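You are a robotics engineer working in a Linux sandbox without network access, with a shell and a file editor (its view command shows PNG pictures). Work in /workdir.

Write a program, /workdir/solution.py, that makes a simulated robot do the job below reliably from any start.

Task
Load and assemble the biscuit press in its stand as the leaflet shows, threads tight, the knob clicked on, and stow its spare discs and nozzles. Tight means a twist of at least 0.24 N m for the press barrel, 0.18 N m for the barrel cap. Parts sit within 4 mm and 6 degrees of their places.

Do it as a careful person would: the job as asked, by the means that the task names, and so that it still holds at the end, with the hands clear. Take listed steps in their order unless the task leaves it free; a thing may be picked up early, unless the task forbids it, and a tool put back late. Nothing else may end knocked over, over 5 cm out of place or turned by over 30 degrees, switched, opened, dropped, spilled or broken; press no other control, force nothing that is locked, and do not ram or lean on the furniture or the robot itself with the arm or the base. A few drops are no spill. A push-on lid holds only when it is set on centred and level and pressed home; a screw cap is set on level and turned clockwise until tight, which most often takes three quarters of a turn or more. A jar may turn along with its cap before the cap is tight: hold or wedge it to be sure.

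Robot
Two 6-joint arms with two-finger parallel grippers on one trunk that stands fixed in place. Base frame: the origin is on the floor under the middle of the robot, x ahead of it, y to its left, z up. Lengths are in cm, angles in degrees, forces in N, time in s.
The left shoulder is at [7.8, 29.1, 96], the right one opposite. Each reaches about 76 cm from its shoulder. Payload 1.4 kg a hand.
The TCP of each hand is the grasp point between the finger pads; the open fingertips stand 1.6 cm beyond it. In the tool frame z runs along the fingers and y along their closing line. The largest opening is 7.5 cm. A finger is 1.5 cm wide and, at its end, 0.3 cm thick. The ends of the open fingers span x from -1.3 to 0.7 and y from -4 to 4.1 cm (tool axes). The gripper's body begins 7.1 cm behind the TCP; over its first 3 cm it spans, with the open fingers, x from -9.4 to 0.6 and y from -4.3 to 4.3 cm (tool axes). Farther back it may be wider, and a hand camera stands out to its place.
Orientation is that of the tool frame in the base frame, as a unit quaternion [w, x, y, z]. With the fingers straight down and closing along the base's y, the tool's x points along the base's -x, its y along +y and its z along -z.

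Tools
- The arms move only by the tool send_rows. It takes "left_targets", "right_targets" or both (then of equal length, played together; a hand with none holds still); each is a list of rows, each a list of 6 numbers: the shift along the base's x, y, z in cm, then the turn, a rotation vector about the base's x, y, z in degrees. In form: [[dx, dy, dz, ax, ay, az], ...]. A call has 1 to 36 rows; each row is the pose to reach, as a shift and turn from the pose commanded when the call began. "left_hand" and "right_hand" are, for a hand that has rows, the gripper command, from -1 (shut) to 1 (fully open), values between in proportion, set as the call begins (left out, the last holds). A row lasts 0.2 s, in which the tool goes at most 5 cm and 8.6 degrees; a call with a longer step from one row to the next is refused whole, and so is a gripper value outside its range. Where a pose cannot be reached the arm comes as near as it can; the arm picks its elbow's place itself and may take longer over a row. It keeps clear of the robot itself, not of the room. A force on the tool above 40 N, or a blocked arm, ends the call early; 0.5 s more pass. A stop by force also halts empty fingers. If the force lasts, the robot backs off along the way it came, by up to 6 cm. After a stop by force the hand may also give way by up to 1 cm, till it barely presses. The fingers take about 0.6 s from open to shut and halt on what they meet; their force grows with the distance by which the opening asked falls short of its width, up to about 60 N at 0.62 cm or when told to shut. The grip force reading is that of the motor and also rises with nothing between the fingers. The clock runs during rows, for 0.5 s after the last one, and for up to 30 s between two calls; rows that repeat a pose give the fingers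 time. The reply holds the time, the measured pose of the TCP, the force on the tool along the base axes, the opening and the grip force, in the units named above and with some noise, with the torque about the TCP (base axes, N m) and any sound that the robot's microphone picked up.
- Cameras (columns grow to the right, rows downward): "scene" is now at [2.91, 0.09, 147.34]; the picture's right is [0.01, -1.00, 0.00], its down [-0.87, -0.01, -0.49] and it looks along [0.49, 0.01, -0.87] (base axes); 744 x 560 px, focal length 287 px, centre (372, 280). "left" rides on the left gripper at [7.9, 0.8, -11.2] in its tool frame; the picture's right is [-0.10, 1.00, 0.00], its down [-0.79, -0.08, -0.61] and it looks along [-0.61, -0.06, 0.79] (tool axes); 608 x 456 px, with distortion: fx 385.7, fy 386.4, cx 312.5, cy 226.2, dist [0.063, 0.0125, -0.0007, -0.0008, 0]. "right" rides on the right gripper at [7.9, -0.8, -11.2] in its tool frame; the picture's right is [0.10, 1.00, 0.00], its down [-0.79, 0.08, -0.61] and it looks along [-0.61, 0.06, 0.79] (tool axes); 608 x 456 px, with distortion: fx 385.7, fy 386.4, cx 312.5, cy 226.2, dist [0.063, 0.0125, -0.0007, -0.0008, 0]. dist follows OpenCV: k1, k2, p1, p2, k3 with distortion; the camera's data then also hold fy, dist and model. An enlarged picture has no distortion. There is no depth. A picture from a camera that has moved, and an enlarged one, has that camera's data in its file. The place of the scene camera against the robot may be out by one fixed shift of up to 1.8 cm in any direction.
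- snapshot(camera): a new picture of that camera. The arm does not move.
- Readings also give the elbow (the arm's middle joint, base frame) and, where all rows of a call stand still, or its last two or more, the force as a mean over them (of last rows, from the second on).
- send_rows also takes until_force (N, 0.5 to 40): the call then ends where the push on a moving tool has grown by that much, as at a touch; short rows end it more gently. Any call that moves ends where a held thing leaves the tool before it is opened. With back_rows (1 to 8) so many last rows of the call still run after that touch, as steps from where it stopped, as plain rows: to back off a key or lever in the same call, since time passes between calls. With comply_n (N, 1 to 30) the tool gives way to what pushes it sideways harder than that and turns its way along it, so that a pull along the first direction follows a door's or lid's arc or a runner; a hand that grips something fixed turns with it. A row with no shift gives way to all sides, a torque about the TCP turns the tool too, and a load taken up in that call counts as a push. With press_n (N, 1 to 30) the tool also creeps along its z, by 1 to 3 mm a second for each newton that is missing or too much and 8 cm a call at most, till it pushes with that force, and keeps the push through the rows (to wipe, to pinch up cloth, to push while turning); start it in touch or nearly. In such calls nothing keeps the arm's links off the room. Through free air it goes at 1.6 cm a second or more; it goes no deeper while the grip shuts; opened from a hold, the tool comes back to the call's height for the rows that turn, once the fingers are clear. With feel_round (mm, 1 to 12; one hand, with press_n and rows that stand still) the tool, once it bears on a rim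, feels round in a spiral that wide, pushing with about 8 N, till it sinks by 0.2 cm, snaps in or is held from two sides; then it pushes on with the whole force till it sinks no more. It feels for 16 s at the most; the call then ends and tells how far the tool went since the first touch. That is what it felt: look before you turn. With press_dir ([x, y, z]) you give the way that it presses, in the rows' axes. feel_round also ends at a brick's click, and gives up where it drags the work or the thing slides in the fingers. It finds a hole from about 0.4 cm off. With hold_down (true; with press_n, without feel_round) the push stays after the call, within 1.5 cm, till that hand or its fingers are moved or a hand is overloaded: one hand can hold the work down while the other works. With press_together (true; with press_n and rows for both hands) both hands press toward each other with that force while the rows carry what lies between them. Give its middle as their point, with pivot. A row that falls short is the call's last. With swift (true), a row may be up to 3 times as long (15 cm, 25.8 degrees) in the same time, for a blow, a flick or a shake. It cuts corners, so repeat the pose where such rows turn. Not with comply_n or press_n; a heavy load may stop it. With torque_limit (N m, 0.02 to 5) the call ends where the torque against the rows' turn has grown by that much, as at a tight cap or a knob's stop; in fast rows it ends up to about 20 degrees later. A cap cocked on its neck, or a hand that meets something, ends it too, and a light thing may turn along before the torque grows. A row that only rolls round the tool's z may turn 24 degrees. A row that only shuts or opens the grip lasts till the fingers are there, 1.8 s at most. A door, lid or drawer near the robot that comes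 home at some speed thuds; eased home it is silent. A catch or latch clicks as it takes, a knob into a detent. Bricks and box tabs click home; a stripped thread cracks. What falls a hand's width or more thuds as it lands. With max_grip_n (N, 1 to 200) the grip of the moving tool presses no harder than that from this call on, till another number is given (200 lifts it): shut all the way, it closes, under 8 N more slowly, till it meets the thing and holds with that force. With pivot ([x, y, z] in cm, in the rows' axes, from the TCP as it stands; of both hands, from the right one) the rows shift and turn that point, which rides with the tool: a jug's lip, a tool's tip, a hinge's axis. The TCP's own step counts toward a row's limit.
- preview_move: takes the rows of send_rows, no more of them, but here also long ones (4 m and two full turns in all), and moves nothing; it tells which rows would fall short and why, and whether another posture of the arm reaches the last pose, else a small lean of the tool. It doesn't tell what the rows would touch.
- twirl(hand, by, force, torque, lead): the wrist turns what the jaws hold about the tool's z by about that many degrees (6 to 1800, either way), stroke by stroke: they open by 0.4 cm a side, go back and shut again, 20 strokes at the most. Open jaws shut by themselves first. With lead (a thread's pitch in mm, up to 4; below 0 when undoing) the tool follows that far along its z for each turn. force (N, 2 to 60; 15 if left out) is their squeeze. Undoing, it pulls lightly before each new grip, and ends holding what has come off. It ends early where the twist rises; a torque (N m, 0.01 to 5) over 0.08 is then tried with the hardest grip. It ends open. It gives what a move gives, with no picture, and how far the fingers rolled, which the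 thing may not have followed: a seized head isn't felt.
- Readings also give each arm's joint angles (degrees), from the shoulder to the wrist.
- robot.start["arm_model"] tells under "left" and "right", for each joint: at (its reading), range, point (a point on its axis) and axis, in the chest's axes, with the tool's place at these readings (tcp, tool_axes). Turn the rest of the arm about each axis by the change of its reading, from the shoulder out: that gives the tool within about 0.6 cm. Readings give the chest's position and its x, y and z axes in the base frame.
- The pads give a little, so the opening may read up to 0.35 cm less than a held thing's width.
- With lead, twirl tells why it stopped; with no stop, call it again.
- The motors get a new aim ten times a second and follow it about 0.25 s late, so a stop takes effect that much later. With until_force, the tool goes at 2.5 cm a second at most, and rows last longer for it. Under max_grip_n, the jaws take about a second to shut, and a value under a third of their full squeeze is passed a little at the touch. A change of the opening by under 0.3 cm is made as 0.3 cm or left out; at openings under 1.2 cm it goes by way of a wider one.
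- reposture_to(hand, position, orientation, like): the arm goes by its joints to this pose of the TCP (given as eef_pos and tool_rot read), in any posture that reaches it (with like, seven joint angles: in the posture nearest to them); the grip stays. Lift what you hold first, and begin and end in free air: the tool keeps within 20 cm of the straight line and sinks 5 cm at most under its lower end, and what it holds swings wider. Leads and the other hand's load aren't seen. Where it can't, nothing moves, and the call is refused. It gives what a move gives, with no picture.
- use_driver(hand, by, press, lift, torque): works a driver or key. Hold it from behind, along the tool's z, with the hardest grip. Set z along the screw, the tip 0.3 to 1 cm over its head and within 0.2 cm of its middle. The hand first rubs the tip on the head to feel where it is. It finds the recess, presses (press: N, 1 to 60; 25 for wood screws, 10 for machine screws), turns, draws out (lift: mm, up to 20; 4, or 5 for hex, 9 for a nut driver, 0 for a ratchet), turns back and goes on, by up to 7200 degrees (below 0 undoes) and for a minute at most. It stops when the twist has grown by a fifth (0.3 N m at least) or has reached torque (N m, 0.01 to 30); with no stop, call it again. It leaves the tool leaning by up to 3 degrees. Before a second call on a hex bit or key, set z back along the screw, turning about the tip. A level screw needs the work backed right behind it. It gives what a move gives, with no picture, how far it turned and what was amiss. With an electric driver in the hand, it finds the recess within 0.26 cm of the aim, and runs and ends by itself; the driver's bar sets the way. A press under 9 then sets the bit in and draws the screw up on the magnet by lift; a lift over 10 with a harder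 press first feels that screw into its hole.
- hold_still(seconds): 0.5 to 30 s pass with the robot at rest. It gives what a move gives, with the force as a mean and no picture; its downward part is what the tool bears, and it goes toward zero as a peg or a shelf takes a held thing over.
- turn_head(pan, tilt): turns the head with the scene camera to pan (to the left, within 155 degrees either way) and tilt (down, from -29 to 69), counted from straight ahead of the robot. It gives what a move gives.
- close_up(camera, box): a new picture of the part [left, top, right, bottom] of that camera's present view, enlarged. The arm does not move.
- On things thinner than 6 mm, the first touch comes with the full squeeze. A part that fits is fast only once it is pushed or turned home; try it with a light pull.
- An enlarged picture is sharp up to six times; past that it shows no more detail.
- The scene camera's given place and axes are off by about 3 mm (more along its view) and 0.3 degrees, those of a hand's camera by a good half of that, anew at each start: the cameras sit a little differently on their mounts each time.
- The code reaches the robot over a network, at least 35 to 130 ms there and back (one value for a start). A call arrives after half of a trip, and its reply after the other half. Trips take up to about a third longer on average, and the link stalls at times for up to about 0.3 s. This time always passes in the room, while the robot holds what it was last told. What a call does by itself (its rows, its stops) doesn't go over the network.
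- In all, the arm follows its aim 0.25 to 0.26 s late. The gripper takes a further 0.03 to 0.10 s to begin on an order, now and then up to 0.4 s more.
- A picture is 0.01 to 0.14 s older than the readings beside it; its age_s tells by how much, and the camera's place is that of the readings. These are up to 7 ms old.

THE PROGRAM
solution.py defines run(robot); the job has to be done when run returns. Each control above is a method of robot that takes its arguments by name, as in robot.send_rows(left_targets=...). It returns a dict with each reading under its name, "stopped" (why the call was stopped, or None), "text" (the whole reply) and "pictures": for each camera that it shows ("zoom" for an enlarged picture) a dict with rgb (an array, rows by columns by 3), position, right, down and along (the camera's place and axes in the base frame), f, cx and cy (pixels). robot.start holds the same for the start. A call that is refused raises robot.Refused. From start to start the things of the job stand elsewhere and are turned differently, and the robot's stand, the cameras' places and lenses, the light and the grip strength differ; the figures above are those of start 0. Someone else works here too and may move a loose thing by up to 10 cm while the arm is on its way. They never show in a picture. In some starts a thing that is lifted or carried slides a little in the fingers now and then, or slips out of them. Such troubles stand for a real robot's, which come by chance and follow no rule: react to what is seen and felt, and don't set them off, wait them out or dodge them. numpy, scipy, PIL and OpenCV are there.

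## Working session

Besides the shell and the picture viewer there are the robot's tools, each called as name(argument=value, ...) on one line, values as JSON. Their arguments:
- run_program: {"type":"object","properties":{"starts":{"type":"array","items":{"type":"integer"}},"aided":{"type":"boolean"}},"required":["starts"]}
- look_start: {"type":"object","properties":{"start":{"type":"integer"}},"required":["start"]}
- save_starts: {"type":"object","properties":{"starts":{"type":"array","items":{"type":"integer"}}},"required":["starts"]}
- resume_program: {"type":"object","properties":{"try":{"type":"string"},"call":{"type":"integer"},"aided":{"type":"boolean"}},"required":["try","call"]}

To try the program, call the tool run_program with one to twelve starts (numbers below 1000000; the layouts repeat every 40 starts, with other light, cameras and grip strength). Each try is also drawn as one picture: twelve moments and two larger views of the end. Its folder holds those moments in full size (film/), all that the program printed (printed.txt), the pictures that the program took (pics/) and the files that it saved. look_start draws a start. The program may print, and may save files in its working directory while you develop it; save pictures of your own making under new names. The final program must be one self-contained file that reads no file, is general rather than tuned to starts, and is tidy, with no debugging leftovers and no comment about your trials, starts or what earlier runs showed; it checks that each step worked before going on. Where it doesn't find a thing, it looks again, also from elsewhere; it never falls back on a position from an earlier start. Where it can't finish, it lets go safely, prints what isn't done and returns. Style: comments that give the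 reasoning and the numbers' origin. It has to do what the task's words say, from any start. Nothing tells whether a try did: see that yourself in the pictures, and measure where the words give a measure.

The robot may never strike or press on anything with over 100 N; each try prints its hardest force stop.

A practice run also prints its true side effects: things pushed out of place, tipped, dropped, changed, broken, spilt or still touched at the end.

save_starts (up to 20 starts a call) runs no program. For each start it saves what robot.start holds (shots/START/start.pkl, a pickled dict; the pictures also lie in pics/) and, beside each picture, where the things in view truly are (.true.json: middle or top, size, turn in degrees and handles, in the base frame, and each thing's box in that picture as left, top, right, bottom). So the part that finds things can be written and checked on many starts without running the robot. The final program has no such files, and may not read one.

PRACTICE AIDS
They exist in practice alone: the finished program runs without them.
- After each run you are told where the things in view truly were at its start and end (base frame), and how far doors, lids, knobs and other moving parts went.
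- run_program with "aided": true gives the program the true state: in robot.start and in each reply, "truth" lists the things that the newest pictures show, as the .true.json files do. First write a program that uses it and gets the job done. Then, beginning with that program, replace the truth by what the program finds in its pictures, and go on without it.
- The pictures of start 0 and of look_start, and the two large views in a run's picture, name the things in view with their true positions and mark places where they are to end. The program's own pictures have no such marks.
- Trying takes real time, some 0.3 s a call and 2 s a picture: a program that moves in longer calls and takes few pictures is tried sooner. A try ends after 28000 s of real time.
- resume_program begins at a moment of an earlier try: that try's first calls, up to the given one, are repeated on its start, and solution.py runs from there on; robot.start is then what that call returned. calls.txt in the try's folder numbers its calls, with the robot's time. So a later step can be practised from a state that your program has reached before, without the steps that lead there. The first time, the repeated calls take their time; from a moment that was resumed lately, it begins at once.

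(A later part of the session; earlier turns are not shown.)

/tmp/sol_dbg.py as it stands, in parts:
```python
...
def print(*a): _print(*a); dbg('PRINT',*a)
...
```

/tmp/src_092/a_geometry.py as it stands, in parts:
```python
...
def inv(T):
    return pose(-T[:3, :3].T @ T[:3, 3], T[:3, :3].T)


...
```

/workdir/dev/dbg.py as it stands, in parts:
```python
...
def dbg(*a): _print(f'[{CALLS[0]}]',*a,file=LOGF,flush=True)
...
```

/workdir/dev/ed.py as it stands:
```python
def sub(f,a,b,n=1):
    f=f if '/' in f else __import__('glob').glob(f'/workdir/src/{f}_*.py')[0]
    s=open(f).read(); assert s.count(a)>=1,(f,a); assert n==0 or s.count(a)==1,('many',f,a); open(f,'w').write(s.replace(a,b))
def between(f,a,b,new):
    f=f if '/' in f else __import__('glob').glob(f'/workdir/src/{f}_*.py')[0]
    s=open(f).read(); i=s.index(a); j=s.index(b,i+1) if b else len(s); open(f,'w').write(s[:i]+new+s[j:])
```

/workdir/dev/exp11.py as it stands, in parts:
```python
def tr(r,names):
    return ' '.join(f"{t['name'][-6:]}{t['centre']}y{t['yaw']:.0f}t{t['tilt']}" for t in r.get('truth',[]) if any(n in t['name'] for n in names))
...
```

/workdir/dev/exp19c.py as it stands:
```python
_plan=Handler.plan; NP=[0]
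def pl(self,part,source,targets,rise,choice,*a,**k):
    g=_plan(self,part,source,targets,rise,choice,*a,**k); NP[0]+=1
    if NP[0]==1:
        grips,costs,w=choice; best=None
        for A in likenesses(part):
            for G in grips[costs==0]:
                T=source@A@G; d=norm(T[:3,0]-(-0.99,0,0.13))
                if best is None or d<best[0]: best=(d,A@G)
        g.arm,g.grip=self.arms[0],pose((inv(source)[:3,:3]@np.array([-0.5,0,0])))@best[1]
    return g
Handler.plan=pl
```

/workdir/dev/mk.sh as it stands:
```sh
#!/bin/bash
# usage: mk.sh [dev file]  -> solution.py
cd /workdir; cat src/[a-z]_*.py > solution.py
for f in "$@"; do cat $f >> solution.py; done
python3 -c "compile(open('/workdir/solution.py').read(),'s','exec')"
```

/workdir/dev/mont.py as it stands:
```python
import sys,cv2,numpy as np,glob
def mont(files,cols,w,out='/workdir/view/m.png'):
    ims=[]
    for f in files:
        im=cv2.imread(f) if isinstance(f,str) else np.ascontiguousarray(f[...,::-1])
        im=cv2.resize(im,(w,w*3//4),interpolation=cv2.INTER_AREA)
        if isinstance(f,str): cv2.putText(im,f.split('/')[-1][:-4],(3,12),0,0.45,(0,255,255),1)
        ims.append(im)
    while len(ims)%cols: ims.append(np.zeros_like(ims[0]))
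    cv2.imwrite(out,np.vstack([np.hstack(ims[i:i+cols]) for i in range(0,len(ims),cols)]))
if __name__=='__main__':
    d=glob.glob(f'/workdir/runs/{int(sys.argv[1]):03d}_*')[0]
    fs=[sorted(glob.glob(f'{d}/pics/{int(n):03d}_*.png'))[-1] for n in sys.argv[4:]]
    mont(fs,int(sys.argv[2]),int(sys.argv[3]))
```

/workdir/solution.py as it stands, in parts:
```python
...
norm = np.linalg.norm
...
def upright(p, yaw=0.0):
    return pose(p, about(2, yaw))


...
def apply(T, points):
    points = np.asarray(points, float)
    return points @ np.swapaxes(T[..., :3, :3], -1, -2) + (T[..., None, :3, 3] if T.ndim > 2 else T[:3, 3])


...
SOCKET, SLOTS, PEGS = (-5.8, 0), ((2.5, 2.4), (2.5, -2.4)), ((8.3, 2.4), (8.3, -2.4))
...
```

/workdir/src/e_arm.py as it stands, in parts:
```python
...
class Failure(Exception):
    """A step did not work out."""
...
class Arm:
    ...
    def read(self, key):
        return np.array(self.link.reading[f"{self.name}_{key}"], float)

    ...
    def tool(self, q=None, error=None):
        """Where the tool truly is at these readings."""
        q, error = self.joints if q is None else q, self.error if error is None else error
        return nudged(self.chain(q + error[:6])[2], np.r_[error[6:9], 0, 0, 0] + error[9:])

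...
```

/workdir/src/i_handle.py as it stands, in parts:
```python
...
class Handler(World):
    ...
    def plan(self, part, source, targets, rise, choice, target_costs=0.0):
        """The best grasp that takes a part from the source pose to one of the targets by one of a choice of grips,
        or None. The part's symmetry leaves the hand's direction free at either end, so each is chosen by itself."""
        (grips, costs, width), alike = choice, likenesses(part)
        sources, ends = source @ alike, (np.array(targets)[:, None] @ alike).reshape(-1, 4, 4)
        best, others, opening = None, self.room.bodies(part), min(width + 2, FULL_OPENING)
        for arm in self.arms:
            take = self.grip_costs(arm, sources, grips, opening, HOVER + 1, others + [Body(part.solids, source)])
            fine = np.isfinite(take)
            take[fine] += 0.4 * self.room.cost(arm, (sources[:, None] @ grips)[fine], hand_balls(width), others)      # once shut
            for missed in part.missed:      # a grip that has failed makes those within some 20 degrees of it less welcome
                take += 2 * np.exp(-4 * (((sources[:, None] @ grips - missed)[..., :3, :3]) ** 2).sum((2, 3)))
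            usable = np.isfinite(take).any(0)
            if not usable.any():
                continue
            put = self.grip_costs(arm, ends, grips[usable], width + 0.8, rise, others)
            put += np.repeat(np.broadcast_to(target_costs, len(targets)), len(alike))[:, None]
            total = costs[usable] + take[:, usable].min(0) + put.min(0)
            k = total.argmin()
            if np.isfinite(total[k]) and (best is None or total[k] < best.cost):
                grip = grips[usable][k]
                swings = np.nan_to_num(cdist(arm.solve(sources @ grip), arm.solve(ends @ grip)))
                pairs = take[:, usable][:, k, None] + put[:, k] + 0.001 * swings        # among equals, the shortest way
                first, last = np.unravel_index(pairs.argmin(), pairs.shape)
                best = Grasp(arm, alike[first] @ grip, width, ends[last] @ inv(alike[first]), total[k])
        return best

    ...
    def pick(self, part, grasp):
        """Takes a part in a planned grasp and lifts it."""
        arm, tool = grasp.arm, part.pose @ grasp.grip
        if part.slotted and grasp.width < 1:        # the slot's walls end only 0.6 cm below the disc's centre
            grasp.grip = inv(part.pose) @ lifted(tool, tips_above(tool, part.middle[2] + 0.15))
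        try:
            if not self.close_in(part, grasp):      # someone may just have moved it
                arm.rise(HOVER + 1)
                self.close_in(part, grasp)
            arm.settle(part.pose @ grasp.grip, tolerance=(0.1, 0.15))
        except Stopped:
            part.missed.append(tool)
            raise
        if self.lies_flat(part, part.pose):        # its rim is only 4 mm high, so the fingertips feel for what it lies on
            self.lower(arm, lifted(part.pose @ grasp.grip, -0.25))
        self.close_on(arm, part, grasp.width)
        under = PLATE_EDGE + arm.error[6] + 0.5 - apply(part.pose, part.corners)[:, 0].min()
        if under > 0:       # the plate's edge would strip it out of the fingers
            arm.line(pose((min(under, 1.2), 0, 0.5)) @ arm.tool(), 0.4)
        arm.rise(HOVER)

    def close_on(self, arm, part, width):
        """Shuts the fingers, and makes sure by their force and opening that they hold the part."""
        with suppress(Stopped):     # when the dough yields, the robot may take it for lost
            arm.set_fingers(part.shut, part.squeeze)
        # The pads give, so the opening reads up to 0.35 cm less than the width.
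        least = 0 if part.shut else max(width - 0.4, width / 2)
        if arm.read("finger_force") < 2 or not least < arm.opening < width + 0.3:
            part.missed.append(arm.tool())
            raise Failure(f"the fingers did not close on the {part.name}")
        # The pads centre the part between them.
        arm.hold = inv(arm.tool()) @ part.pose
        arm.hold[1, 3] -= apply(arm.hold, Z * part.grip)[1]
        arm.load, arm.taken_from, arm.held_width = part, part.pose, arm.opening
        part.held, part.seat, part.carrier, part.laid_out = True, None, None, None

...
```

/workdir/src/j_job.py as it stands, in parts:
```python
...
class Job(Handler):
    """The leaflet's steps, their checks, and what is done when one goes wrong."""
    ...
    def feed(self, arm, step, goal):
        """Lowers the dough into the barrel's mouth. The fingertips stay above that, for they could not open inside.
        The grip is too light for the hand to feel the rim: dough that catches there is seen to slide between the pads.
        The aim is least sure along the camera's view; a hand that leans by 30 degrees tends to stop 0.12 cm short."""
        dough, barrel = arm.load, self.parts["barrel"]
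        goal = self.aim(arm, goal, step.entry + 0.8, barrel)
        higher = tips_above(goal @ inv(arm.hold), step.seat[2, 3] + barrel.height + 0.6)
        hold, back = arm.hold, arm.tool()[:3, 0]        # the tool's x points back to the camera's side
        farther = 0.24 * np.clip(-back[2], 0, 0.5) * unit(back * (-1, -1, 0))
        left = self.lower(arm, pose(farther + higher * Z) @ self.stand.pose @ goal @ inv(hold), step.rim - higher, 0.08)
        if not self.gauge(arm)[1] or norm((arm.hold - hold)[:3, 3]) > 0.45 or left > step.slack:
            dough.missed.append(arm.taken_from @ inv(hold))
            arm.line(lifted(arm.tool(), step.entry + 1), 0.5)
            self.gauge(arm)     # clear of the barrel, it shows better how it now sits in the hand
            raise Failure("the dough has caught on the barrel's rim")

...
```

```bash
cd /workdir; grep -n "missed" src/*.py; python3 - <<'E'
exec(open('/workdir/dev/ed.py').read())
sub('i','''            for missed in part.missed:      # a grip that has failed makes those within some 20 degrees of it less welcome
                take += 2 * np.exp(-4 * (((sources[:, None] @ grips - missed)[..., :3, :3]) ** 2).sum((2, 3)))
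''','''            for name, missed in part.missed:    # a grip that has failed makes that hand's grips within 20 degrees less welcome
                take += 4 * (name == arm.name) * np.exp(-4 * ((sources[:, None] @ grips - missed)[..., :3, :3] ** 2).sum((2, 3)))
''')
sub('i','part.missed.append(tool)','part.missed.append((arm.name, tool))')
sub('i','part.missed.append(arm.tool())','part.missed.append((arm.name, arm.tool()))')
sub('j','dough.missed.append(arm.taken_from @ inv(hold))','dough.missed.append((arm.name, arm.taken_from @ inv(hold)))')
E
grep -n "missed" src/*.py | cut -c1-170
sed -i 's/d=norm(T\[:3,0\]-(-0.99,0,0.13))/d=norm(T[:3,0]-(-0.99,0,0.13))+norm(T[:3,2]-(-0.13,0,-0.99))/' dev/exp19c.py
sed -i 's/>1200/>1020/' dev/exp19b.py
cat >> dev/exp19c.py <<'E'
def fd(self,*a): dbg('HELD',tr(self.link.reading,['dough'])); raise RuntimeError('held')
Job.feed=fd
Job.free_hands0=Job.free_hands
def fh(self):
    if any(a.load and not a.has_lost_load for a in self.arms): raise Failure('test ends')
    self.free_hands0()
Job.free_hands=fh
E
dev/mk.sh dev/dbg.py dev/exp11.py dev/exp19b.py dev/exp19c.py
```

```text
src/d_parts.py:93:        self.missed = []        # tool poses of the grips that have failed on it
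src/i_handle.py:51:            for missed in part.missed:      # a grip that has failed makes those within some 20 degrees of it less welcome
src/i_handle.py:52:                take += 2 * np.exp(-4 * (((sources[:, None] @ grips - missed)[..., :3, :3]) ** 2).sum((2, 3)))
src/i_handle.py:240:            part.missed.append(tool)
src/i_handle.py:257:            part.missed.append(arm.tool())
src/j_job.py:177:            raise Failure("the fingers missed the rod")
src/j_job.py:246:            dough.missed.append(arm.taken_from @ inv(hold))
src/d_parts.py:93:        self.missed = []        # tool poses of the grips that have failed on it
src/i_handle.py:51:            for name, missed in part.missed:    # a grip that has failed makes that hand's grips within 20 degrees less welcome
src/i_handle.py:52:                take += 4 * (name == arm.name) * np.exp(-4 * ((sources[:, None] @ grips - missed)[..., :3, :3] ** 2).sum((2, 3)))
src/i_handle.py:240:            part.missed.append((arm.name, tool))
src/i_handle.py:257:            part.missed.append((arm.name, arm.tool()))
src/j_job.py:177:            raise Failure("the fingers missed the rod")
src/j_job.py:246:            dough.missed.append((arm.name, arm.taken_from @ inv(hold)))
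```

resume_program(try="092_start50699", call=346, aided=true)

```text
start 50699: the program ran to its end; ended at 977 s after 67 calls; force stops 0; side effects: press dough is still touched; picture: runs/101_start50699/film.png
truly, at the start (base frame, cm): press stand middle [30.1, -0.8, 74.9], turned -93.0 degrees; six-sided end ring middle [20.1, 13.2, 73.8], turned 3.0 degrees; pattern disc middle [37.1, -16.3, 75.4], turned -91.0 degrees; pattern disc middle [39.0, -23.6, 76.4], turned -91.0 degrees; pattern disc middle [34.6, -23.5, 76.4], turned -91.0 degrees; chilled dough roll middle [17.4, -1.2, 75.9], turned 81.0 degrees; plunger middle [35.2, 14.2, 77.6], turned 5.0 degrees; piping nozzle middle [23.7, -27.6, 74.9], turned 96.0 degrees; piping nozzle middle [19.1, -19.5, 74.9], turned 81.0 degrees; press barrel middle [39.1, 23.8, 75.3], turned -81.0 degrees; barrel cap middle [28.0, 27.2, 73.7], turned -177.0 degrees; plunger knob middle [18.0, 24.6, 74.4], turned -145.0 degrees; drying block middle [37.0, -20.1, 74.4], turned -91.0 degrees; leaflet middle [53.5, -1.1, 86.3], turned -90.0 degrees; saucer middle [17.4, -1.2, 73.6], turned 81.0 degrees; tub lid middle [36.0, 54.5, 74.7], turned -90.0 degrees
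truly, at the end (base frame, cm): press stand middle [30.2, -0.8, 74.9], turned -93.0 degrees; six-sided end ring middle [30.4, 5.0, 76.0], turned 24.0 degrees; pattern disc middle [30.4, 5.1, 75.8], turned -57.0 degrees; pattern disc middle [39.0, -23.6, 76.4], turned -91.0 degrees; pattern disc middle [34.6, -23.5, 76.4], turned -91.0 degrees; chilled dough roll middle [20.4, -1.7, 80.0], turned 87.0 degrees; plunger middle [35.2, 14.2, 77.6], turned 5.0 degrees; piping nozzle middle [23.7, -27.6, 74.9], turned 96.0 degrees; piping nozzle middle [19.1, -19.5, 74.9], turned 81.0 degrees; press barrel middle [30.4, 5.0, 81.0], turned -64.0 degrees; plunger knob middle [18.0, 24.6, 74.4], turned -145.0 degrees; saucer middle [17.4, -1.2, 73.6], turned 81.0 degrees; drying block middle [37.0, -20.1, 74.4], turned -91.0 degrees; leaflet middle [53.5, -1.1, 86.3], turned -90.0 degrees
At the dough: the left hand would meet the robot or go out of reach.
At the dough: the fingers did not close on the dough.
Stopped early: held.
The hands are not clear: test ends.
Not done: dough, plunger, cap, knob, blue disc, yellow disc, first nozzle, second nozzle.
```

```bash
cd /workdir; dev/mk.sh; d=$(ls -d runs/101*); cut -c1-260 $d/dbg.txt | grep  "PICK\|PRINT\|REPLY\|fingers\|DONE\|settle\|TEXT\|HELD" | head -60; awk 'length>132' solution.py | wc -l; python3 -m pyflakes solution.py 2>&1 | head
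```

```text
[24] PICK left 14.7 tool [15.7  -1.03 78.11] x [-0.99  0.    0.13] z [-0.13  0.   -0.99] read [16.77 -0.55 77.82]
[25]   fingers 5.5 -> 5.47 0.1
[26] REPLY 10 2.0s ["left hand out of reach, approached as far as the arm can: row 7 (row 7: the arm would meet the robot's body; short by 1.4 cm and 3.0 degrees)"]
[30]   fingers 7.5 -> 7.49 0.0
[32]   fingers 5.5 -> 5.47 0.0
[33] REPLY 27 5.8s ["left hand out of reach, approached as far as the arm can: row 23 (row 23: the arm would meet the robot's body; short by 0.4 cm and 4.0 degrees)"]
[36] REPLY 7 1.0s ["left hand out of reach, approached as far as the arm can: row 1 (row 1: the arm would meet the robot's body; short by 0.8 cm and 1.0 degrees)"]
[37] PRINT At the dough: the left hand would meet the robot or go out of reach.
[50] PICK right 14.5 tool [17.2  -0.98 78.42] x [-0.78  0.14  0.61] z [-0.6   0.11 -0.79] read [18.09 -0.99 78.19]
[51]   fingers 5.5 -> 5.54 0.1
[54]   settle 1 calls, miss [-0.02  0.09 -0.01] [ 0.22 -0.12  0.4 ]
[57]   settle 1 calls, miss [-0.07  0.01 -0.06] [-0.07 -0.12  0.21]
[58]   fingers 2.7 -> 4.57 5.5
[58] PRINT At the dough: the fingers did not close on the dough.
[61]   fingers 6.07 -> 6.05 0.1
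[72] PICK left 17.5 tool [16.76 -1.17 78.5 ] x [-0.85  0.15  0.5 ] z [-0.5   0.09 -0.86] read [17.9  -0.7  78.39]
[73]   fingers 5.5 -> 5.47 0.1
[77]   settle 2 calls, miss [ 0.15 -0.    0.  ] [-0.11  0.02 -0.08]
[81]   settle 2 calls, miss [ 0.03 -0.06  0.05] [ 0.03 -0.12 -0.01]
[82]   fingers 2.7 -> 2.95 3.0
[84] HELD h roll[20.4, -1.7, 80.0]y87t0
[84] PRINT Stopped early: held.
[84] PRINT The hands are not clear: test ends.
[84] PRINT Not done: dough, plunger, cap, knob, blue disc, yellow disc, first nozzle, second nozzle.
0
python3.13: No module named pyflakes
```

```bash
cd /workdir; sed -i 's/# tool poses of the grips that have failed on it/# the hand and the tool pose of each grip that has failed on it/' src/d_parts.py; dev/mk.sh; cp solution.py /tmp/solution_102.py; cp -r src /tmp/src_102; diff /tmp/solution_092.py solution.py; grep -c "open(\|dbg\|pickle" solution.py; python3 -c "
import random; print([(n,n%40) for n in (random.randrange(1000,100000) for _ in range(2))])"
```

```text
650c650
<         self.missed = []        # tool poses of the grips that have failed on it
---
>         self.missed = []        # the hand and the tool pose of each grip that has failed on it
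888a889,893
>             if "out of reach" in reply["text"]:     # such a row ends the call too; a lead of about 1 cm may be all that is cut off
>                 self.reset_aim()
>                 if norm((self.chain(rows[-1])[2] - self.chain(self.aim)[2])[:3, 3]) > 1.2:
>                     raise Stopped(f"the {self.name} hand would meet the robot or go out of reach")
>                 break
983c988
<             raise Failure(f"the {self.name} hand does not get where it should")
---
>             raise Stopped(f"the {self.name} hand does not get where it should")
1722,1723c1727,1728
<             for missed in part.missed:      # a grip that has failed makes those within some 20 degrees of it less welcome
<                 take += 2 * np.exp(-4 * (((sources[:, None] @ grips - missed)[..., :3, :3]) ** 2).sum((2, 3)))
---
>             for name, missed in part.missed:    # a grip that has failed makes that hand's grips within 20 degrees less welcome
>                 take += 4 * (name == arm.name) * np.exp(-4 * ((sources[:, None] @ grips - missed)[..., :3, :3] ** 2).sum((2, 3)))
1905,1908c1910,1917
<         if not self.close_in(part, grasp):      # someone may just have moved it
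<             arm.rise(HOVER + 1)
<             self.close_in(part, grasp)
<         arm.settle(part.pose @ grasp.grip, tolerance=(0.1, 0.15))
---
>         try:
>             if not self.close_in(part, grasp):      # someone may just have moved it
>                 arm.rise(HOVER + 1)
>                 self.close_in(part, grasp)
>             arm.settle(part.pose @ grasp.grip, tolerance=(0.1, 0.15))
>         except Stopped:
>             part.missed.append((arm.name, tool))
>             raise
1911a1921,1923
>         under = PLATE_EDGE + arm.error[6] + 0.5 - apply(part.pose, part.corners)[:, 0].min()
>         if under > 0:       # the plate's edge would strip it out of the fingers
>             arm.line(pose((min(under, 1.2), 0, 0.5)) @ arm.tool(), 0.4)
1921c1933
<             part.missed.append(arm.tool())
---
>             part.missed.append((arm.name, arm.tool()))
2239c2251
<             dough.missed.append(arm.taken_from @ inv(hold))
---
>             dough.missed.append((arm.name, arm.taken_from @ inv(hold)))
0
[(98728, 8), (71598, 38)]
```

run_program(starts=[65367,49417,58210,34279,98728,71598])

```text
start 65367: the program ran to its end; ended at 1350 s after 673 calls; force stops 0; side effects: none; picture: runs/102_start65367/film.png
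truly, at the start (base frame, cm): press stand middle [49.6, 3.5, 74.9], turned -91.0 degrees; six-sided end ring middle [55.8, 27.7, 73.8], turned 41.0 degrees; pattern disc middle [50.8, -16.9, 75.4], turned -81.0 degrees; pattern disc middle [54.0, -23.8, 76.4], turned -81.0 degrees; pattern disc middle [49.6, -24.5, 76.4], turned -81.0 degrees; chilled dough roll middle [35.9, 13.0, 75.9], turned 89.0 degrees; plunger middle [36.8, 31.5, 77.6], turned -122.0 degrees; piping nozzle middle [36.1, 3.5, 74.9], turned 84.0 degrees; piping nozzle middle [36.7, -26.3, 74.9], turned 90.0 degrees; press barrel middle [39.6, 22.4, 75.3], turned 15.0 degrees; barrel cap middle [49.1, 39.6, 73.7], turned -122.0 degrees; plunger knob middle [39.6, 44.5, 74.4], turned 19.0 degrees; saucer middle [35.9, 13.0, 73.6], turned 89.0 degrees; drying block middle [51.4, -20.7, 74.4], turned -81.0 degrees; pineapple biscuit middle [37.3, 53.6, 74.5], turned -70.0 degrees; pineapple biscuit middle [43.2, 53.6, 74.5], turned 170.0 degrees
truly, at the end (base frame, cm): press stand middle [49.7, 3.5, 74.9], turned -91.0 degrees; six-sided end ring middle [49.7, 9.4, 76.0], turned 29.0 degrees; pattern disc middle [49.7, 9.2, 75.8], turned -32.0 degrees; pattern disc middle [47.3, 1.2, 77.4], turned -94.0 degrees; pattern disc middle [52.1, 0.8, 77.4], turned -94.0 degrees; chilled dough roll middle [49.7, 9.5, 78.5], turned 71.0 degrees; plunger middle [49.7, 9.4, 85.6], turned -179.0 degrees; piping nozzle middle [51.9, -4.9, 77.1], turned 54.0 degrees; piping nozzle middle [47.1, -4.7, 77.1], turned 89.0 degrees; press barrel middle [49.7, 9.4, 81.0], turned -161.0 degrees; barrel cap middle [49.7, 9.4, 85.8], turned -174.0 degrees; plunger knob middle [49.7, 9.4, 90.5], turned -35.0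 degrees; pineapple biscuit middle [37.3, 53.6, 74.5], turned -70.0 degrees; pineapple biscuit middle [37.3, 59.5, 74.5], turned -110.0 degrees; pineapple biscuit middle [43.2, 53.6, 74.5], turned 170.0 degrees; biscuit sheet middle [40.3, 59.5, 73.4], turned -90.0 degrees
The press is assembled.

start 49417: the program ran to its end; ended at 1315 s after 666 calls; force stops 0; side effects: none; picture: runs/102_start49417/film.png
truly, at the start (base frame, cm): press stand middle [46.8, 4.6, 74.9], turned -86.0 degrees; six-sided end ring middle [33.2, 21.9, 73.8], turned -89.0 degrees; pattern disc middle [42.2, -15.6, 75.4], turned -122.0 degrees; pattern disc middle [40.2, -22.9, 76.4], turned -122.0 degrees; pattern disc middle [36.4, -20.6, 76.4], turned -122.0 degrees; chilled dough roll middle [31.9, 11.3, 75.9], turned 78.0 degrees; plunger middle [48.1, 40.3, 77.6], turned 128.0 degrees; piping nozzle middle [32.6, 1.2, 74.9], turned -123.0 degrees; piping nozzle middle [55.3, -1.0, 74.9], turned -13.0 degrees; press barrel middle [50.9, 30.1, 75.3], turned 11.0 degrees; barrel cap middle [33.0, 31.3, 73.7], turned 120.0 degrees; plunger knob middle [43.4, 20.6, 74.4], turned -95.0 degrees; saucer middle [31.9, 11.3, 73.6], turned 78.0 degrees; drying block middle [40.2, -18.8, 74.4], turned -122.0 degrees; pineapple biscuit middle [32.4, 53.6, 74.5], turned -70.0 degrees; pineapple biscuit middle [38.2, 53.6, 74.5], turned 170.0 degrees
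truly, at the end (base frame, cm): press stand middle [46.8, 4.6, 74.9], turned -87.0 degrees; six-sided end ring middle [46.3, 10.4, 76.0], turned -147.0 degrees; pattern disc middle [46.3, 10.4, 75.8], turned 161.0 degrees; pattern disc middle [44.6, 1.9, 77.4], turned -89.0 degrees; pattern disc middle [49.2, 2.3, 77.4], turned -84.0 degrees; chilled dough roll middle [46.4, 10.5, 78.5], turned 111.0 degrees; plunger middle [46.3, 10.4, 85.6], turned 94.0 degrees; piping nozzle middle [49.7, -3.4, 77.1], turned -148.0 degrees; piping nozzle middle [44.9, -3.8, 77.1], turned -11.0 degrees; press barrel middle [46.3, 10.4, 81.0], turned -156.0 degrees; barrel cap middle [46.3, 10.4, 85.8], turned 146.0 degrees; plunger knob middle [46.3, 10.4, 90.5], turned -20.0 degrees; pineapple biscuit middle [32.4, 53.6, 74.5], turned -70.0 degrees; pineapple biscuit middle [32.4, 59.5, 74.5], turned -110.0 degrees; pineapple biscuit middle [38.2, 53.6, 74.5], turned 170.0 degrees; biscuit sheet middle [35.3, 59.5, 73.4], turned -90.0 degrees
The press is assembled.

start 58210: the program ran to its end; ended at 1292 s after 636 calls; force stops 0; side effects: none; picture: runs/102_start58210/film.png
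truly, at the start (base frame, cm): press stand middle [40.7, -0.9, 74.9], turned -98.0 degrees; six-sided end ring middle [53.7, 19.7, 73.8], turned -96.0 degrees; pattern disc middle [30.3, -29.1, 75.4], turned -92.0 degrees; pattern disc middle [32.2, -36.4, 76.4], turned -92.0 degrees; pattern disc middle [27.8, -36.3, 76.4], turned -92.0 degrees; chilled dough roll middle [28.1, -0.5, 75.9], turned 98.0 degrees; plunger middle [27.4, 8.5, 77.6], turned -103.0 degrees; piping nozzle middle [44.0, -25.0, 74.9], turned -51.0 degrees; piping nozzle middle [54.9, -38.4, 74.9], turned -165.0 degrees; press barrel middle [31.5, 16.5, 75.3], turned 25.0 degrees; barrel cap middle [44.6, 20.3, 73.7], turned -60.0 degrees; plunger knob middle [26.1, -14.1, 74.4], turned -179.0 degrees; saucer middle [28.1, -0.5, 73.6], turned 98.0 degrees; drying block middle [30.2, -32.9, 74.4], turned -92.0 degrees; leaflet middle [60.3, -11.5, 86.3], turned -91.0 degrees; pineapple biscuit middle [33.2, 38.6, 74.5], turned 170.0 degrees
truly, at the end (base frame, cm): press stand middle [40.8, -0.9, 74.9], turned -98.0 degrees; six-sided end ring middle [41.7, 4.8, 76.0], turned -98.0 degrees; pattern disc middle [41.6, 4.9, 75.8], turned -118.0 degrees; pattern disc middle [38.1, -3.1, 77.4], turned 78.0 degrees; pattern disc middle [42.7, -3.8, 77.4], turned 84.0 degrees; chilled dough roll middle [41.7, 4.7, 78.5], turned 126.0 degrees; plunger middle [41.7, 4.8, 85.6], turned -142.0 degrees; piping nozzle middle [37.2, -8.8, 77.1], turned -29.0 degrees; piping nozzle middle [42.0, -9.4, 77.1], turned -125.0 degrees; press barrel middle [41.7, 4.8, 81.0], turned -163.0 degrees; barrel cap middle [41.7, 4.8, 85.8], turned -89.0 degrees; plunger knob middle [41.7, 4.8, 90.5], turned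 -134.0 degrees; pineapple biscuit middle [27.4, 44.5, 74.5], turned -110.0 degrees; pineapple biscuit middle [27.4, 50.4, 74.5], turned -150.0 degrees; pineapple biscuit middle [27.4, 38.6, 74.5], turned -70.0 degrees; pineapple biscuit middle [33.2, 44.5, 74.5], turned 130.0 degrees
The press is assembled.

start 34279: the program ran to its end; ended at 1273 s after 627 calls; force stops 0; side effects: none; picture: runs/102_start34279/film.png
truly, at the start (base frame, cm): press stand middle [43.3, -9.4, 74.9], turned -108.0 degrees; six-sided end ring middle [35.5, 11.8, 73.8], turned -93.0 degrees; pattern disc middle [43.3, -29.6, 75.4], turned -100.0 degrees; pattern disc middle [44.0, -37.1, 76.4], turned -100.0 degrees; pattern disc middle [39.7, -36.3, 76.4], turned -100.0 degrees; chilled dough roll middle [26.8, -4.5, 75.9], turned 95.0 degrees; plunger middle [27.7, 6.7, 77.6], turned -105.0 degrees; piping nozzle middle [29.2, -27.2, 74.9], turned -11.0 degrees; piping nozzle middle [51.2, -34.9, 74.9], turned 107.0 degrees; press barrel middle [41.5, 24.0, 75.3], turned -124.0 degrees; barrel cap middle [46.3, 12.6, 73.7], turned 1.0 degrees; plunger knob middle [24.9, -19.8, 74.4], turned -108.0 degrees; saucer middle [26.8, -4.5, 73.6], turned 95.0 degrees; drying block middle [42.6, -33.3, 74.4], turned -100.0 degrees; pineapple biscuit middle [33.2, 38.6, 74.5], turned 170.0 degrees; pineapple biscuit middle [27.4, 38.6, 74.5], turned -70.0 degrees
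truly, at the end (base frame, cm): press stand middle [43.3, -9.4, 74.9], turned -108.0 degrees; six-sided end ring middle [45.0, -3.8, 76.0], turned -168.0 degrees; pattern disc middle [45.1, -3.8, 75.8], turned -62.0 degrees; pattern disc middle [40.4, -11.0, 77.4], turned -111.0 degrees; pattern disc middle [44.7, -12.5, 77.4], turned -105.0 degrees; chilled dough roll middle [45.1, -3.9, 78.5], turned 154.0 degrees; plunger middle [45.0, -3.8, 85.6], turned 47.0 degrees; piping nozzle middle [43.0, -18.1, 77.1], turned -29.0 degrees; piping nozzle middle [38.5, -16.6, 77.1], turned 149.0 degrees; press barrel middle [45.0, -3.8, 81.0], turned 51.0 degrees; barrel cap middle [45.0, -3.8, 85.8], turned -65.0 degrees; plunger knob middle [45.0, -3.8, 90.5], turned 39.0 degrees; pineapple biscuit middle [27.4, 44.5, 74.5], turned -110.0 degrees; pineapple biscuit middle [27.4, 50.4, 74.5], turned -150.0 degrees; pineapple biscuit middle [27.4, 38.6, 74.5], turned -70.0 degrees; pineapple biscuit middle [33.2, 44.5, 74.5], turned 130.0 degrees
The press is assembled.

start 98728: the program ran to its end; ended at 1347 s after 644 calls; force stops 0; side effects: none; picture: runs/102_start98728/film.png
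truly, at the start (base frame, cm): press stand middle [44.8, -3.7, 74.9], turned 94.0 degrees; six-sided end ring middle [25.9, 16.3, 73.8], turned -46.0 degrees; pattern disc middle [42.0, -22.7, 75.4], turned -93.0 degrees; pattern disc middle [43.6, -30.1, 76.4], turned -93.0 degrees; pattern disc middle [39.2, -29.8, 76.4], turned -93.0 degrees; chilled dough roll middle [33.7, 4.0, 75.9], turned 91.0 degrees; plunger middle [27.8, 32.1, 77.6], turned 160.0 degrees; piping nozzle middle [29.4, -17.0, 74.9], turned -151.0 degrees; piping nozzle middle [36.1, -8.4, 74.9], turned 72.0 degrees; press barrel middle [50.7, 27.8, 75.3], turned 173.0 degrees; barrel cap middle [39.1, 19.2, 73.7], turned -4.0 degrees; plunger knob middle [42.0, 12.0, 74.4], turned 178.0 degrees; saucer middle [33.7, 4.0, 73.6], turned 91.0 degrees; drying block middle [41.7, -26.5, 74.4], turned -93.0 degrees; pineapple biscuit middle [33.2, 43.6, 74.5], turned 170.0 degrees; pineapple biscuit middle [27.3, 43.6, 74.5], turned -70.0 degrees
truly, at the end (base frame, cm): press stand middle [44.7, -3.7, 74.9], turned 93.0 degrees; six-sided end ring middle [45.1, -9.5, 76.0], turned -89.0 degrees; pattern disc middle [45.1, -9.5, 75.8], turned -69.0 degrees; pattern disc middle [47.1, -1.0, 77.4], turned -86.0 degrees; pattern disc middle [42.3, -1.2, 77.4], turned -86.0 degrees; chilled dough roll middle [45.1, -9.3, 78.5], turned 60.0 degrees; plunger middle [45.1, -9.4, 85.6], turned -180.0 degrees; piping nozzle middle [41.8, 4.3, 77.1], turned -70.0 degrees; piping nozzle middle [46.7, 4.7, 77.1], turned 96.0 degrees; press barrel middle [45.1, -9.5, 81.0], turned 27.0 degrees; barrel cap middle [45.1, -9.5, 85.8], turned -43.0 degrees; plunger knob middle [45.1, -9.4, 90.5], turned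 159.0 degrees; pineapple biscuit middle [27.3, 49.5, 74.5], turned -110.0 degrees; pineapple biscuit middle [27.3, 43.6, 74.5], turned -70.0 degrees; pineapple biscuit middle [27.3, 55.4, 74.5], turned -150.0 degrees; pineapple biscuit middle [33.2, 49.5, 74.5], turned 130.0 degrees
The press is assembled.

start 71598: the program ran to its end; ended at 1507 s after 793 calls; force stops 0; side effects: none; picture: runs/102_start71598/film.png
truly, at the start (base frame, cm): press stand middle [54.3, -6.8, 74.9], turned -79.0 degrees; six-sided end ring middle [38.3, -8.5, 73.8], turned 123.0 degrees; pattern disc middle [46.4, -27.2, 75.4], turned -98.0 degrees; pattern disc middle [47.4, -34.8, 76.4], turned -98.0 degrees; pattern disc middle [43.0, -34.1, 76.4], turned -98.0 degrees; chilled dough roll middle [39.1, 1.4, 75.9], turned 90.0 degrees; plunger middle [45.4, 29.5, 77.6], turned 105.0 degrees; piping nozzle middle [59.4, -26.6, 74.9], turned 31.0 degrees; piping nozzle middle [35.9, -17.1, 74.9], turned -16.0 degrees; press barrel middle [50.3, 11.9, 75.3], turned -146.0 degrees; barrel cap middle [37.6, 26.3, 73.7], turned 137.0 degrees; saucer middle [39.1, 1.4, 73.6], turned 90.0 degrees; drying block middle [45.8, -31.0, 74.4], turned -98.0 degrees; pineapple biscuit middle [37.4, 43.6, 74.5], turned -70.0 degrees; pineapple biscuit middle [43.2, 43.6, 74.5], turned 170.0 degrees; pineapple biscuit middle [37.4, 49.5, 74.5], turned -110.0 degrees
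truly, at the end (base frame, cm): press stand middle [54.3, -6.8, 74.9], turned -80.0 degrees; six-sided end ring middle [53.3, -1.1, 76.0], turned 160.0 degrees; pattern disc middle [53.4, -1.2, 75.8], turned -152.0 degrees; pattern disc middle [52.3, -9.9, 77.4], turned -77.0 degrees; pattern disc middle [57.2, -8.7, 77.4], turned -81.0 degrees; chilled dough roll middle [53.5, -1.1, 78.5], turned 26.0 degrees; plunger middle [53.4, -1.1, 85.6], turned 35.0 degrees; piping nozzle middle [53.5, -15.4, 77.1], turned -148.0 degrees; piping nozzle middle [58.2, -14.5, 77.1], turned -66.0 degrees; press barrel middle [53.3, -1.1, 81.0], turned 34.0 degrees; barrel cap middle [53.3, -1.1, 85.8], turned 40.0 degrees; plunger knob middle [53.4, -1.1, 90.5], turned 151.0 degrees; pineapple biscuit middle [37.4, 49.5, 74.5], turned -110.0 degrees; pineapple biscuit middle [37.4, 43.6, 74.5], turned -70.0 degrees; pineapple biscuit middle [37.4, 55.4, 74.5], turned -150.0 degrees; biscuit sheet middle [40.3, 49.5, 73.4], turned -90.0 degrees
The press is assembled.
```

```bash
cd /workdir; cmp solution.py runs/102_start65367/solution.py && echo "solution.py is the file that ran"; python3 - <<'E'
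exec(open('/workdir/dev/lib.py').read())
E_={
65367:((49.7,3.5,-91),[(49.7,9.4),(49.7,9.2),(49.7,9.5),(49.7,9.4)],[(47.3,1.2),(52.1,0.8)],[(51.9,-4.9),(47.1,-4.7)]),
49417:((46.8,4.6,-87),[(46.3,10.4),(46.4,10.5)],[(44.6,1.9),(49.2,2.3)],[(49.7,-3.4),(44.9,-3.8)]),
58210:((40.8,-0.9,-98),[(41.7,4.8),(41.6,4.9),(41.7,4.7)],[(38.1,-3.1),(42.7,-3.8)],[(37.2,-8.8),(42.0,-9.4)]),
34279:((43.3,-9.4,-108),[(45.0,-3.8),(45.1,-3.8),(45.1,-3.9)],[(40.4,-11.0),(44.7,-12.5)],[(43.0,-18.1),(38.5,-16.6)]),
98728:((44.7,-3.7,93),[(45.1,-9.5),(45.1,-9.3)],[(47.1,-1.0),(42.3,-1.2)],[(41.8,4.3),(46.7,4.7)]),
71598:((54.3,-6.8,-80),[(53.3,-1.1),(53.4,-1.2),(53.5,-1.1)],[(52.3,-9.9),(57.2,-8.7)],[(53.5,-15.4),(58.2,-14.5)]),
77124:((50.5,6.6,-82),[(49.7,12.4),(49.8,12.3),(49.9,12.5)],[(48.6,3.7),(53.2,4.4)],[(49.3,-1.9),(54.0,-1.2)]),
71176:((39.6,1.6,-91),[(39.8,7.4),(39.9,7.5)],[(37.2,-0.7),(41.8,-1.0)],[(37.0,-6.8),(41.9,-6.7)]),
48043:((35.5,-1.5,83),[(34.8,-7.4),(34.9,-7.3),(34.8,-7.5)],[(38.3,0.8),(33.5,1.1)],[(38.9,6.3),(34.2,7.1)]),
40775:((46.6,0.0,-87),[(46.2,5.9),(46.2,5.7),(46.3,5.9),(46.1,5.9)],[(44.2,-2.8),(49.0,-2.5)],[(44.6,-8.5),(49.6,-8.1)])}
for n,(s,ax,d,z) in E_.items():
    T=inv(upright((s[0],s[1],0),s[2])); loc=lambda p:apply(T,np.array([*p,0.]))[:2]
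    print(n,'worst offset cm: press %.2f discs %.2f nozzles %.2f'%(max(norm(loc(p)-SOCKET) for p in ax),max(min(norm(loc(p)-np.array(q[:2])) for q in SLOTS) for p in d),max(min(norm(loc(p)-np.array(q)) for q in PEGS) for p in z)))
import cv2
ims=[cv2.imread(f'/workdir/runs/102_start{n}/film.png')[600:1000,50:590] for n in list(E_)[:6]]
cv2.imwrite('/workdir/view/p.png',np.vstack([np.hstack(ims[:3]),np.hstack(ims[3:])]))
E
grep -h "" runs/102_*/printed.txt | sort | uniq -c; grep -n -i "trial\|start [0-9]\|earlier run\|debug" solution.py | head
```

```text
solution.py is the file that ran
65367 worst offset cm: press 0.22 discs 0.16 nozzles 0.08
49417 worst offset cm: press 0.20 discs 0.15 nozzles 0.18
58210 worst offset cm: press 0.17 discs 0.16 nozzles 0.07
34279 worst offset cm: press 0.12 discs 0.16 nozzles 0.07
98728 worst offset cm: press 0.21 discs 0.18 nozzles 0.18
71598 worst offset cm: press 0.21 discs 0.23 nozzles 0.12
77124 worst offset cm: press 0.26 discs 0.16 nozzles 0.09
71176 worst offset cm: press 0.22 discs 0.17 nozzles 0.15
48043 worst offset cm: press 0.24 discs 0.19 nozzles 0.15
40775 worst offset cm: press 0.22 discs 0.22 nozzles 0.18
      6 The press is assembled.
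422:        """How well the colours beside the given places (points x trials x 2) suit each edge point."""
1253:    trials = []
1258:            trials.append(Fit(picture, body, doubt, neighbours(picture, body, bodies)).slide(reach))
1259:    return [fit.refine() for fit in sorted(trials, key=lambda f: -f.score)[:3] if fit.score > 0.2]
```

View /workdir/view/p.png

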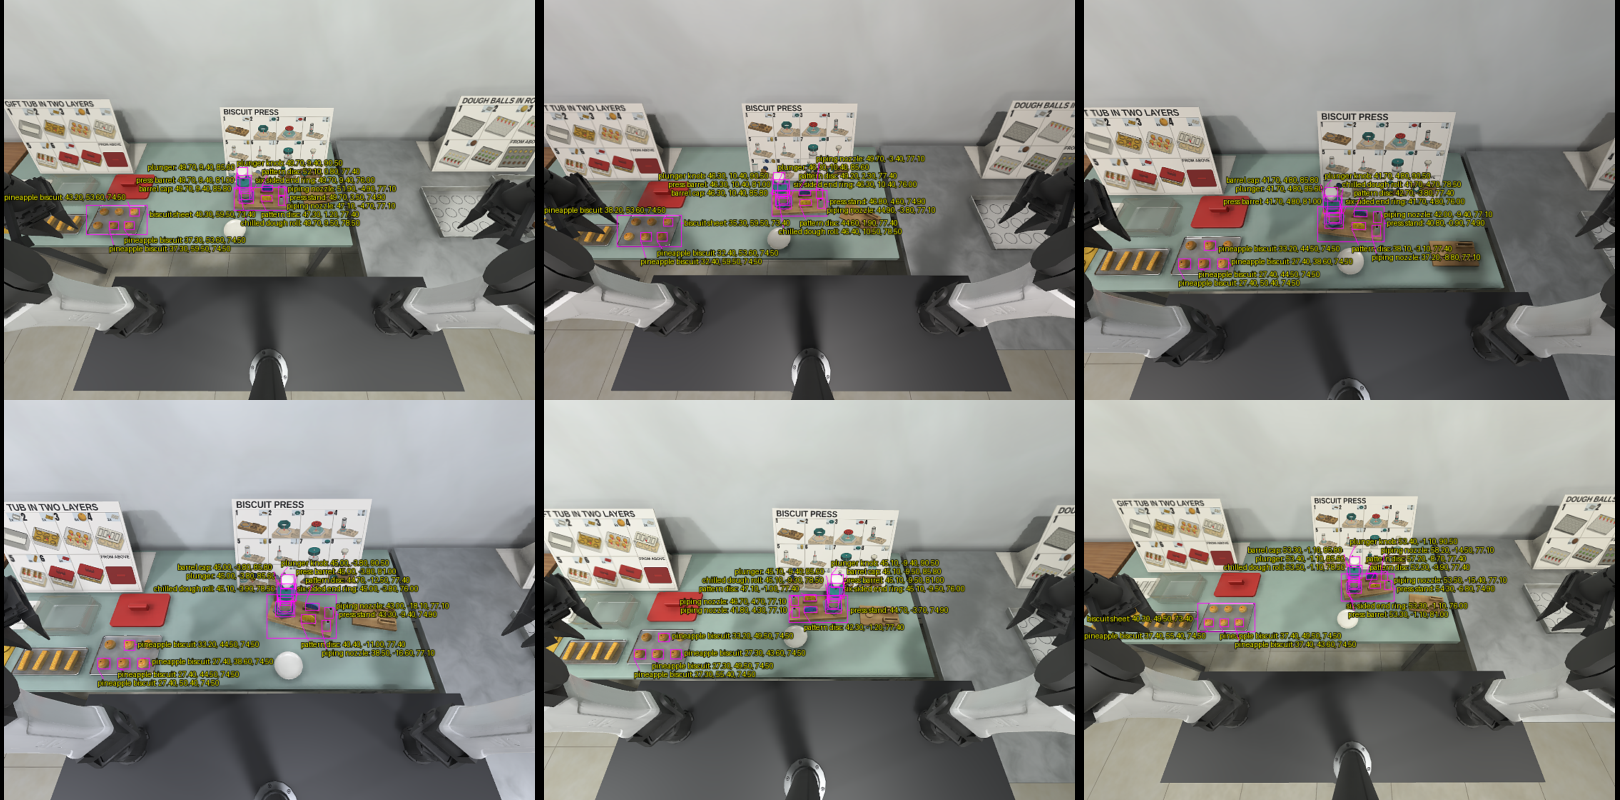

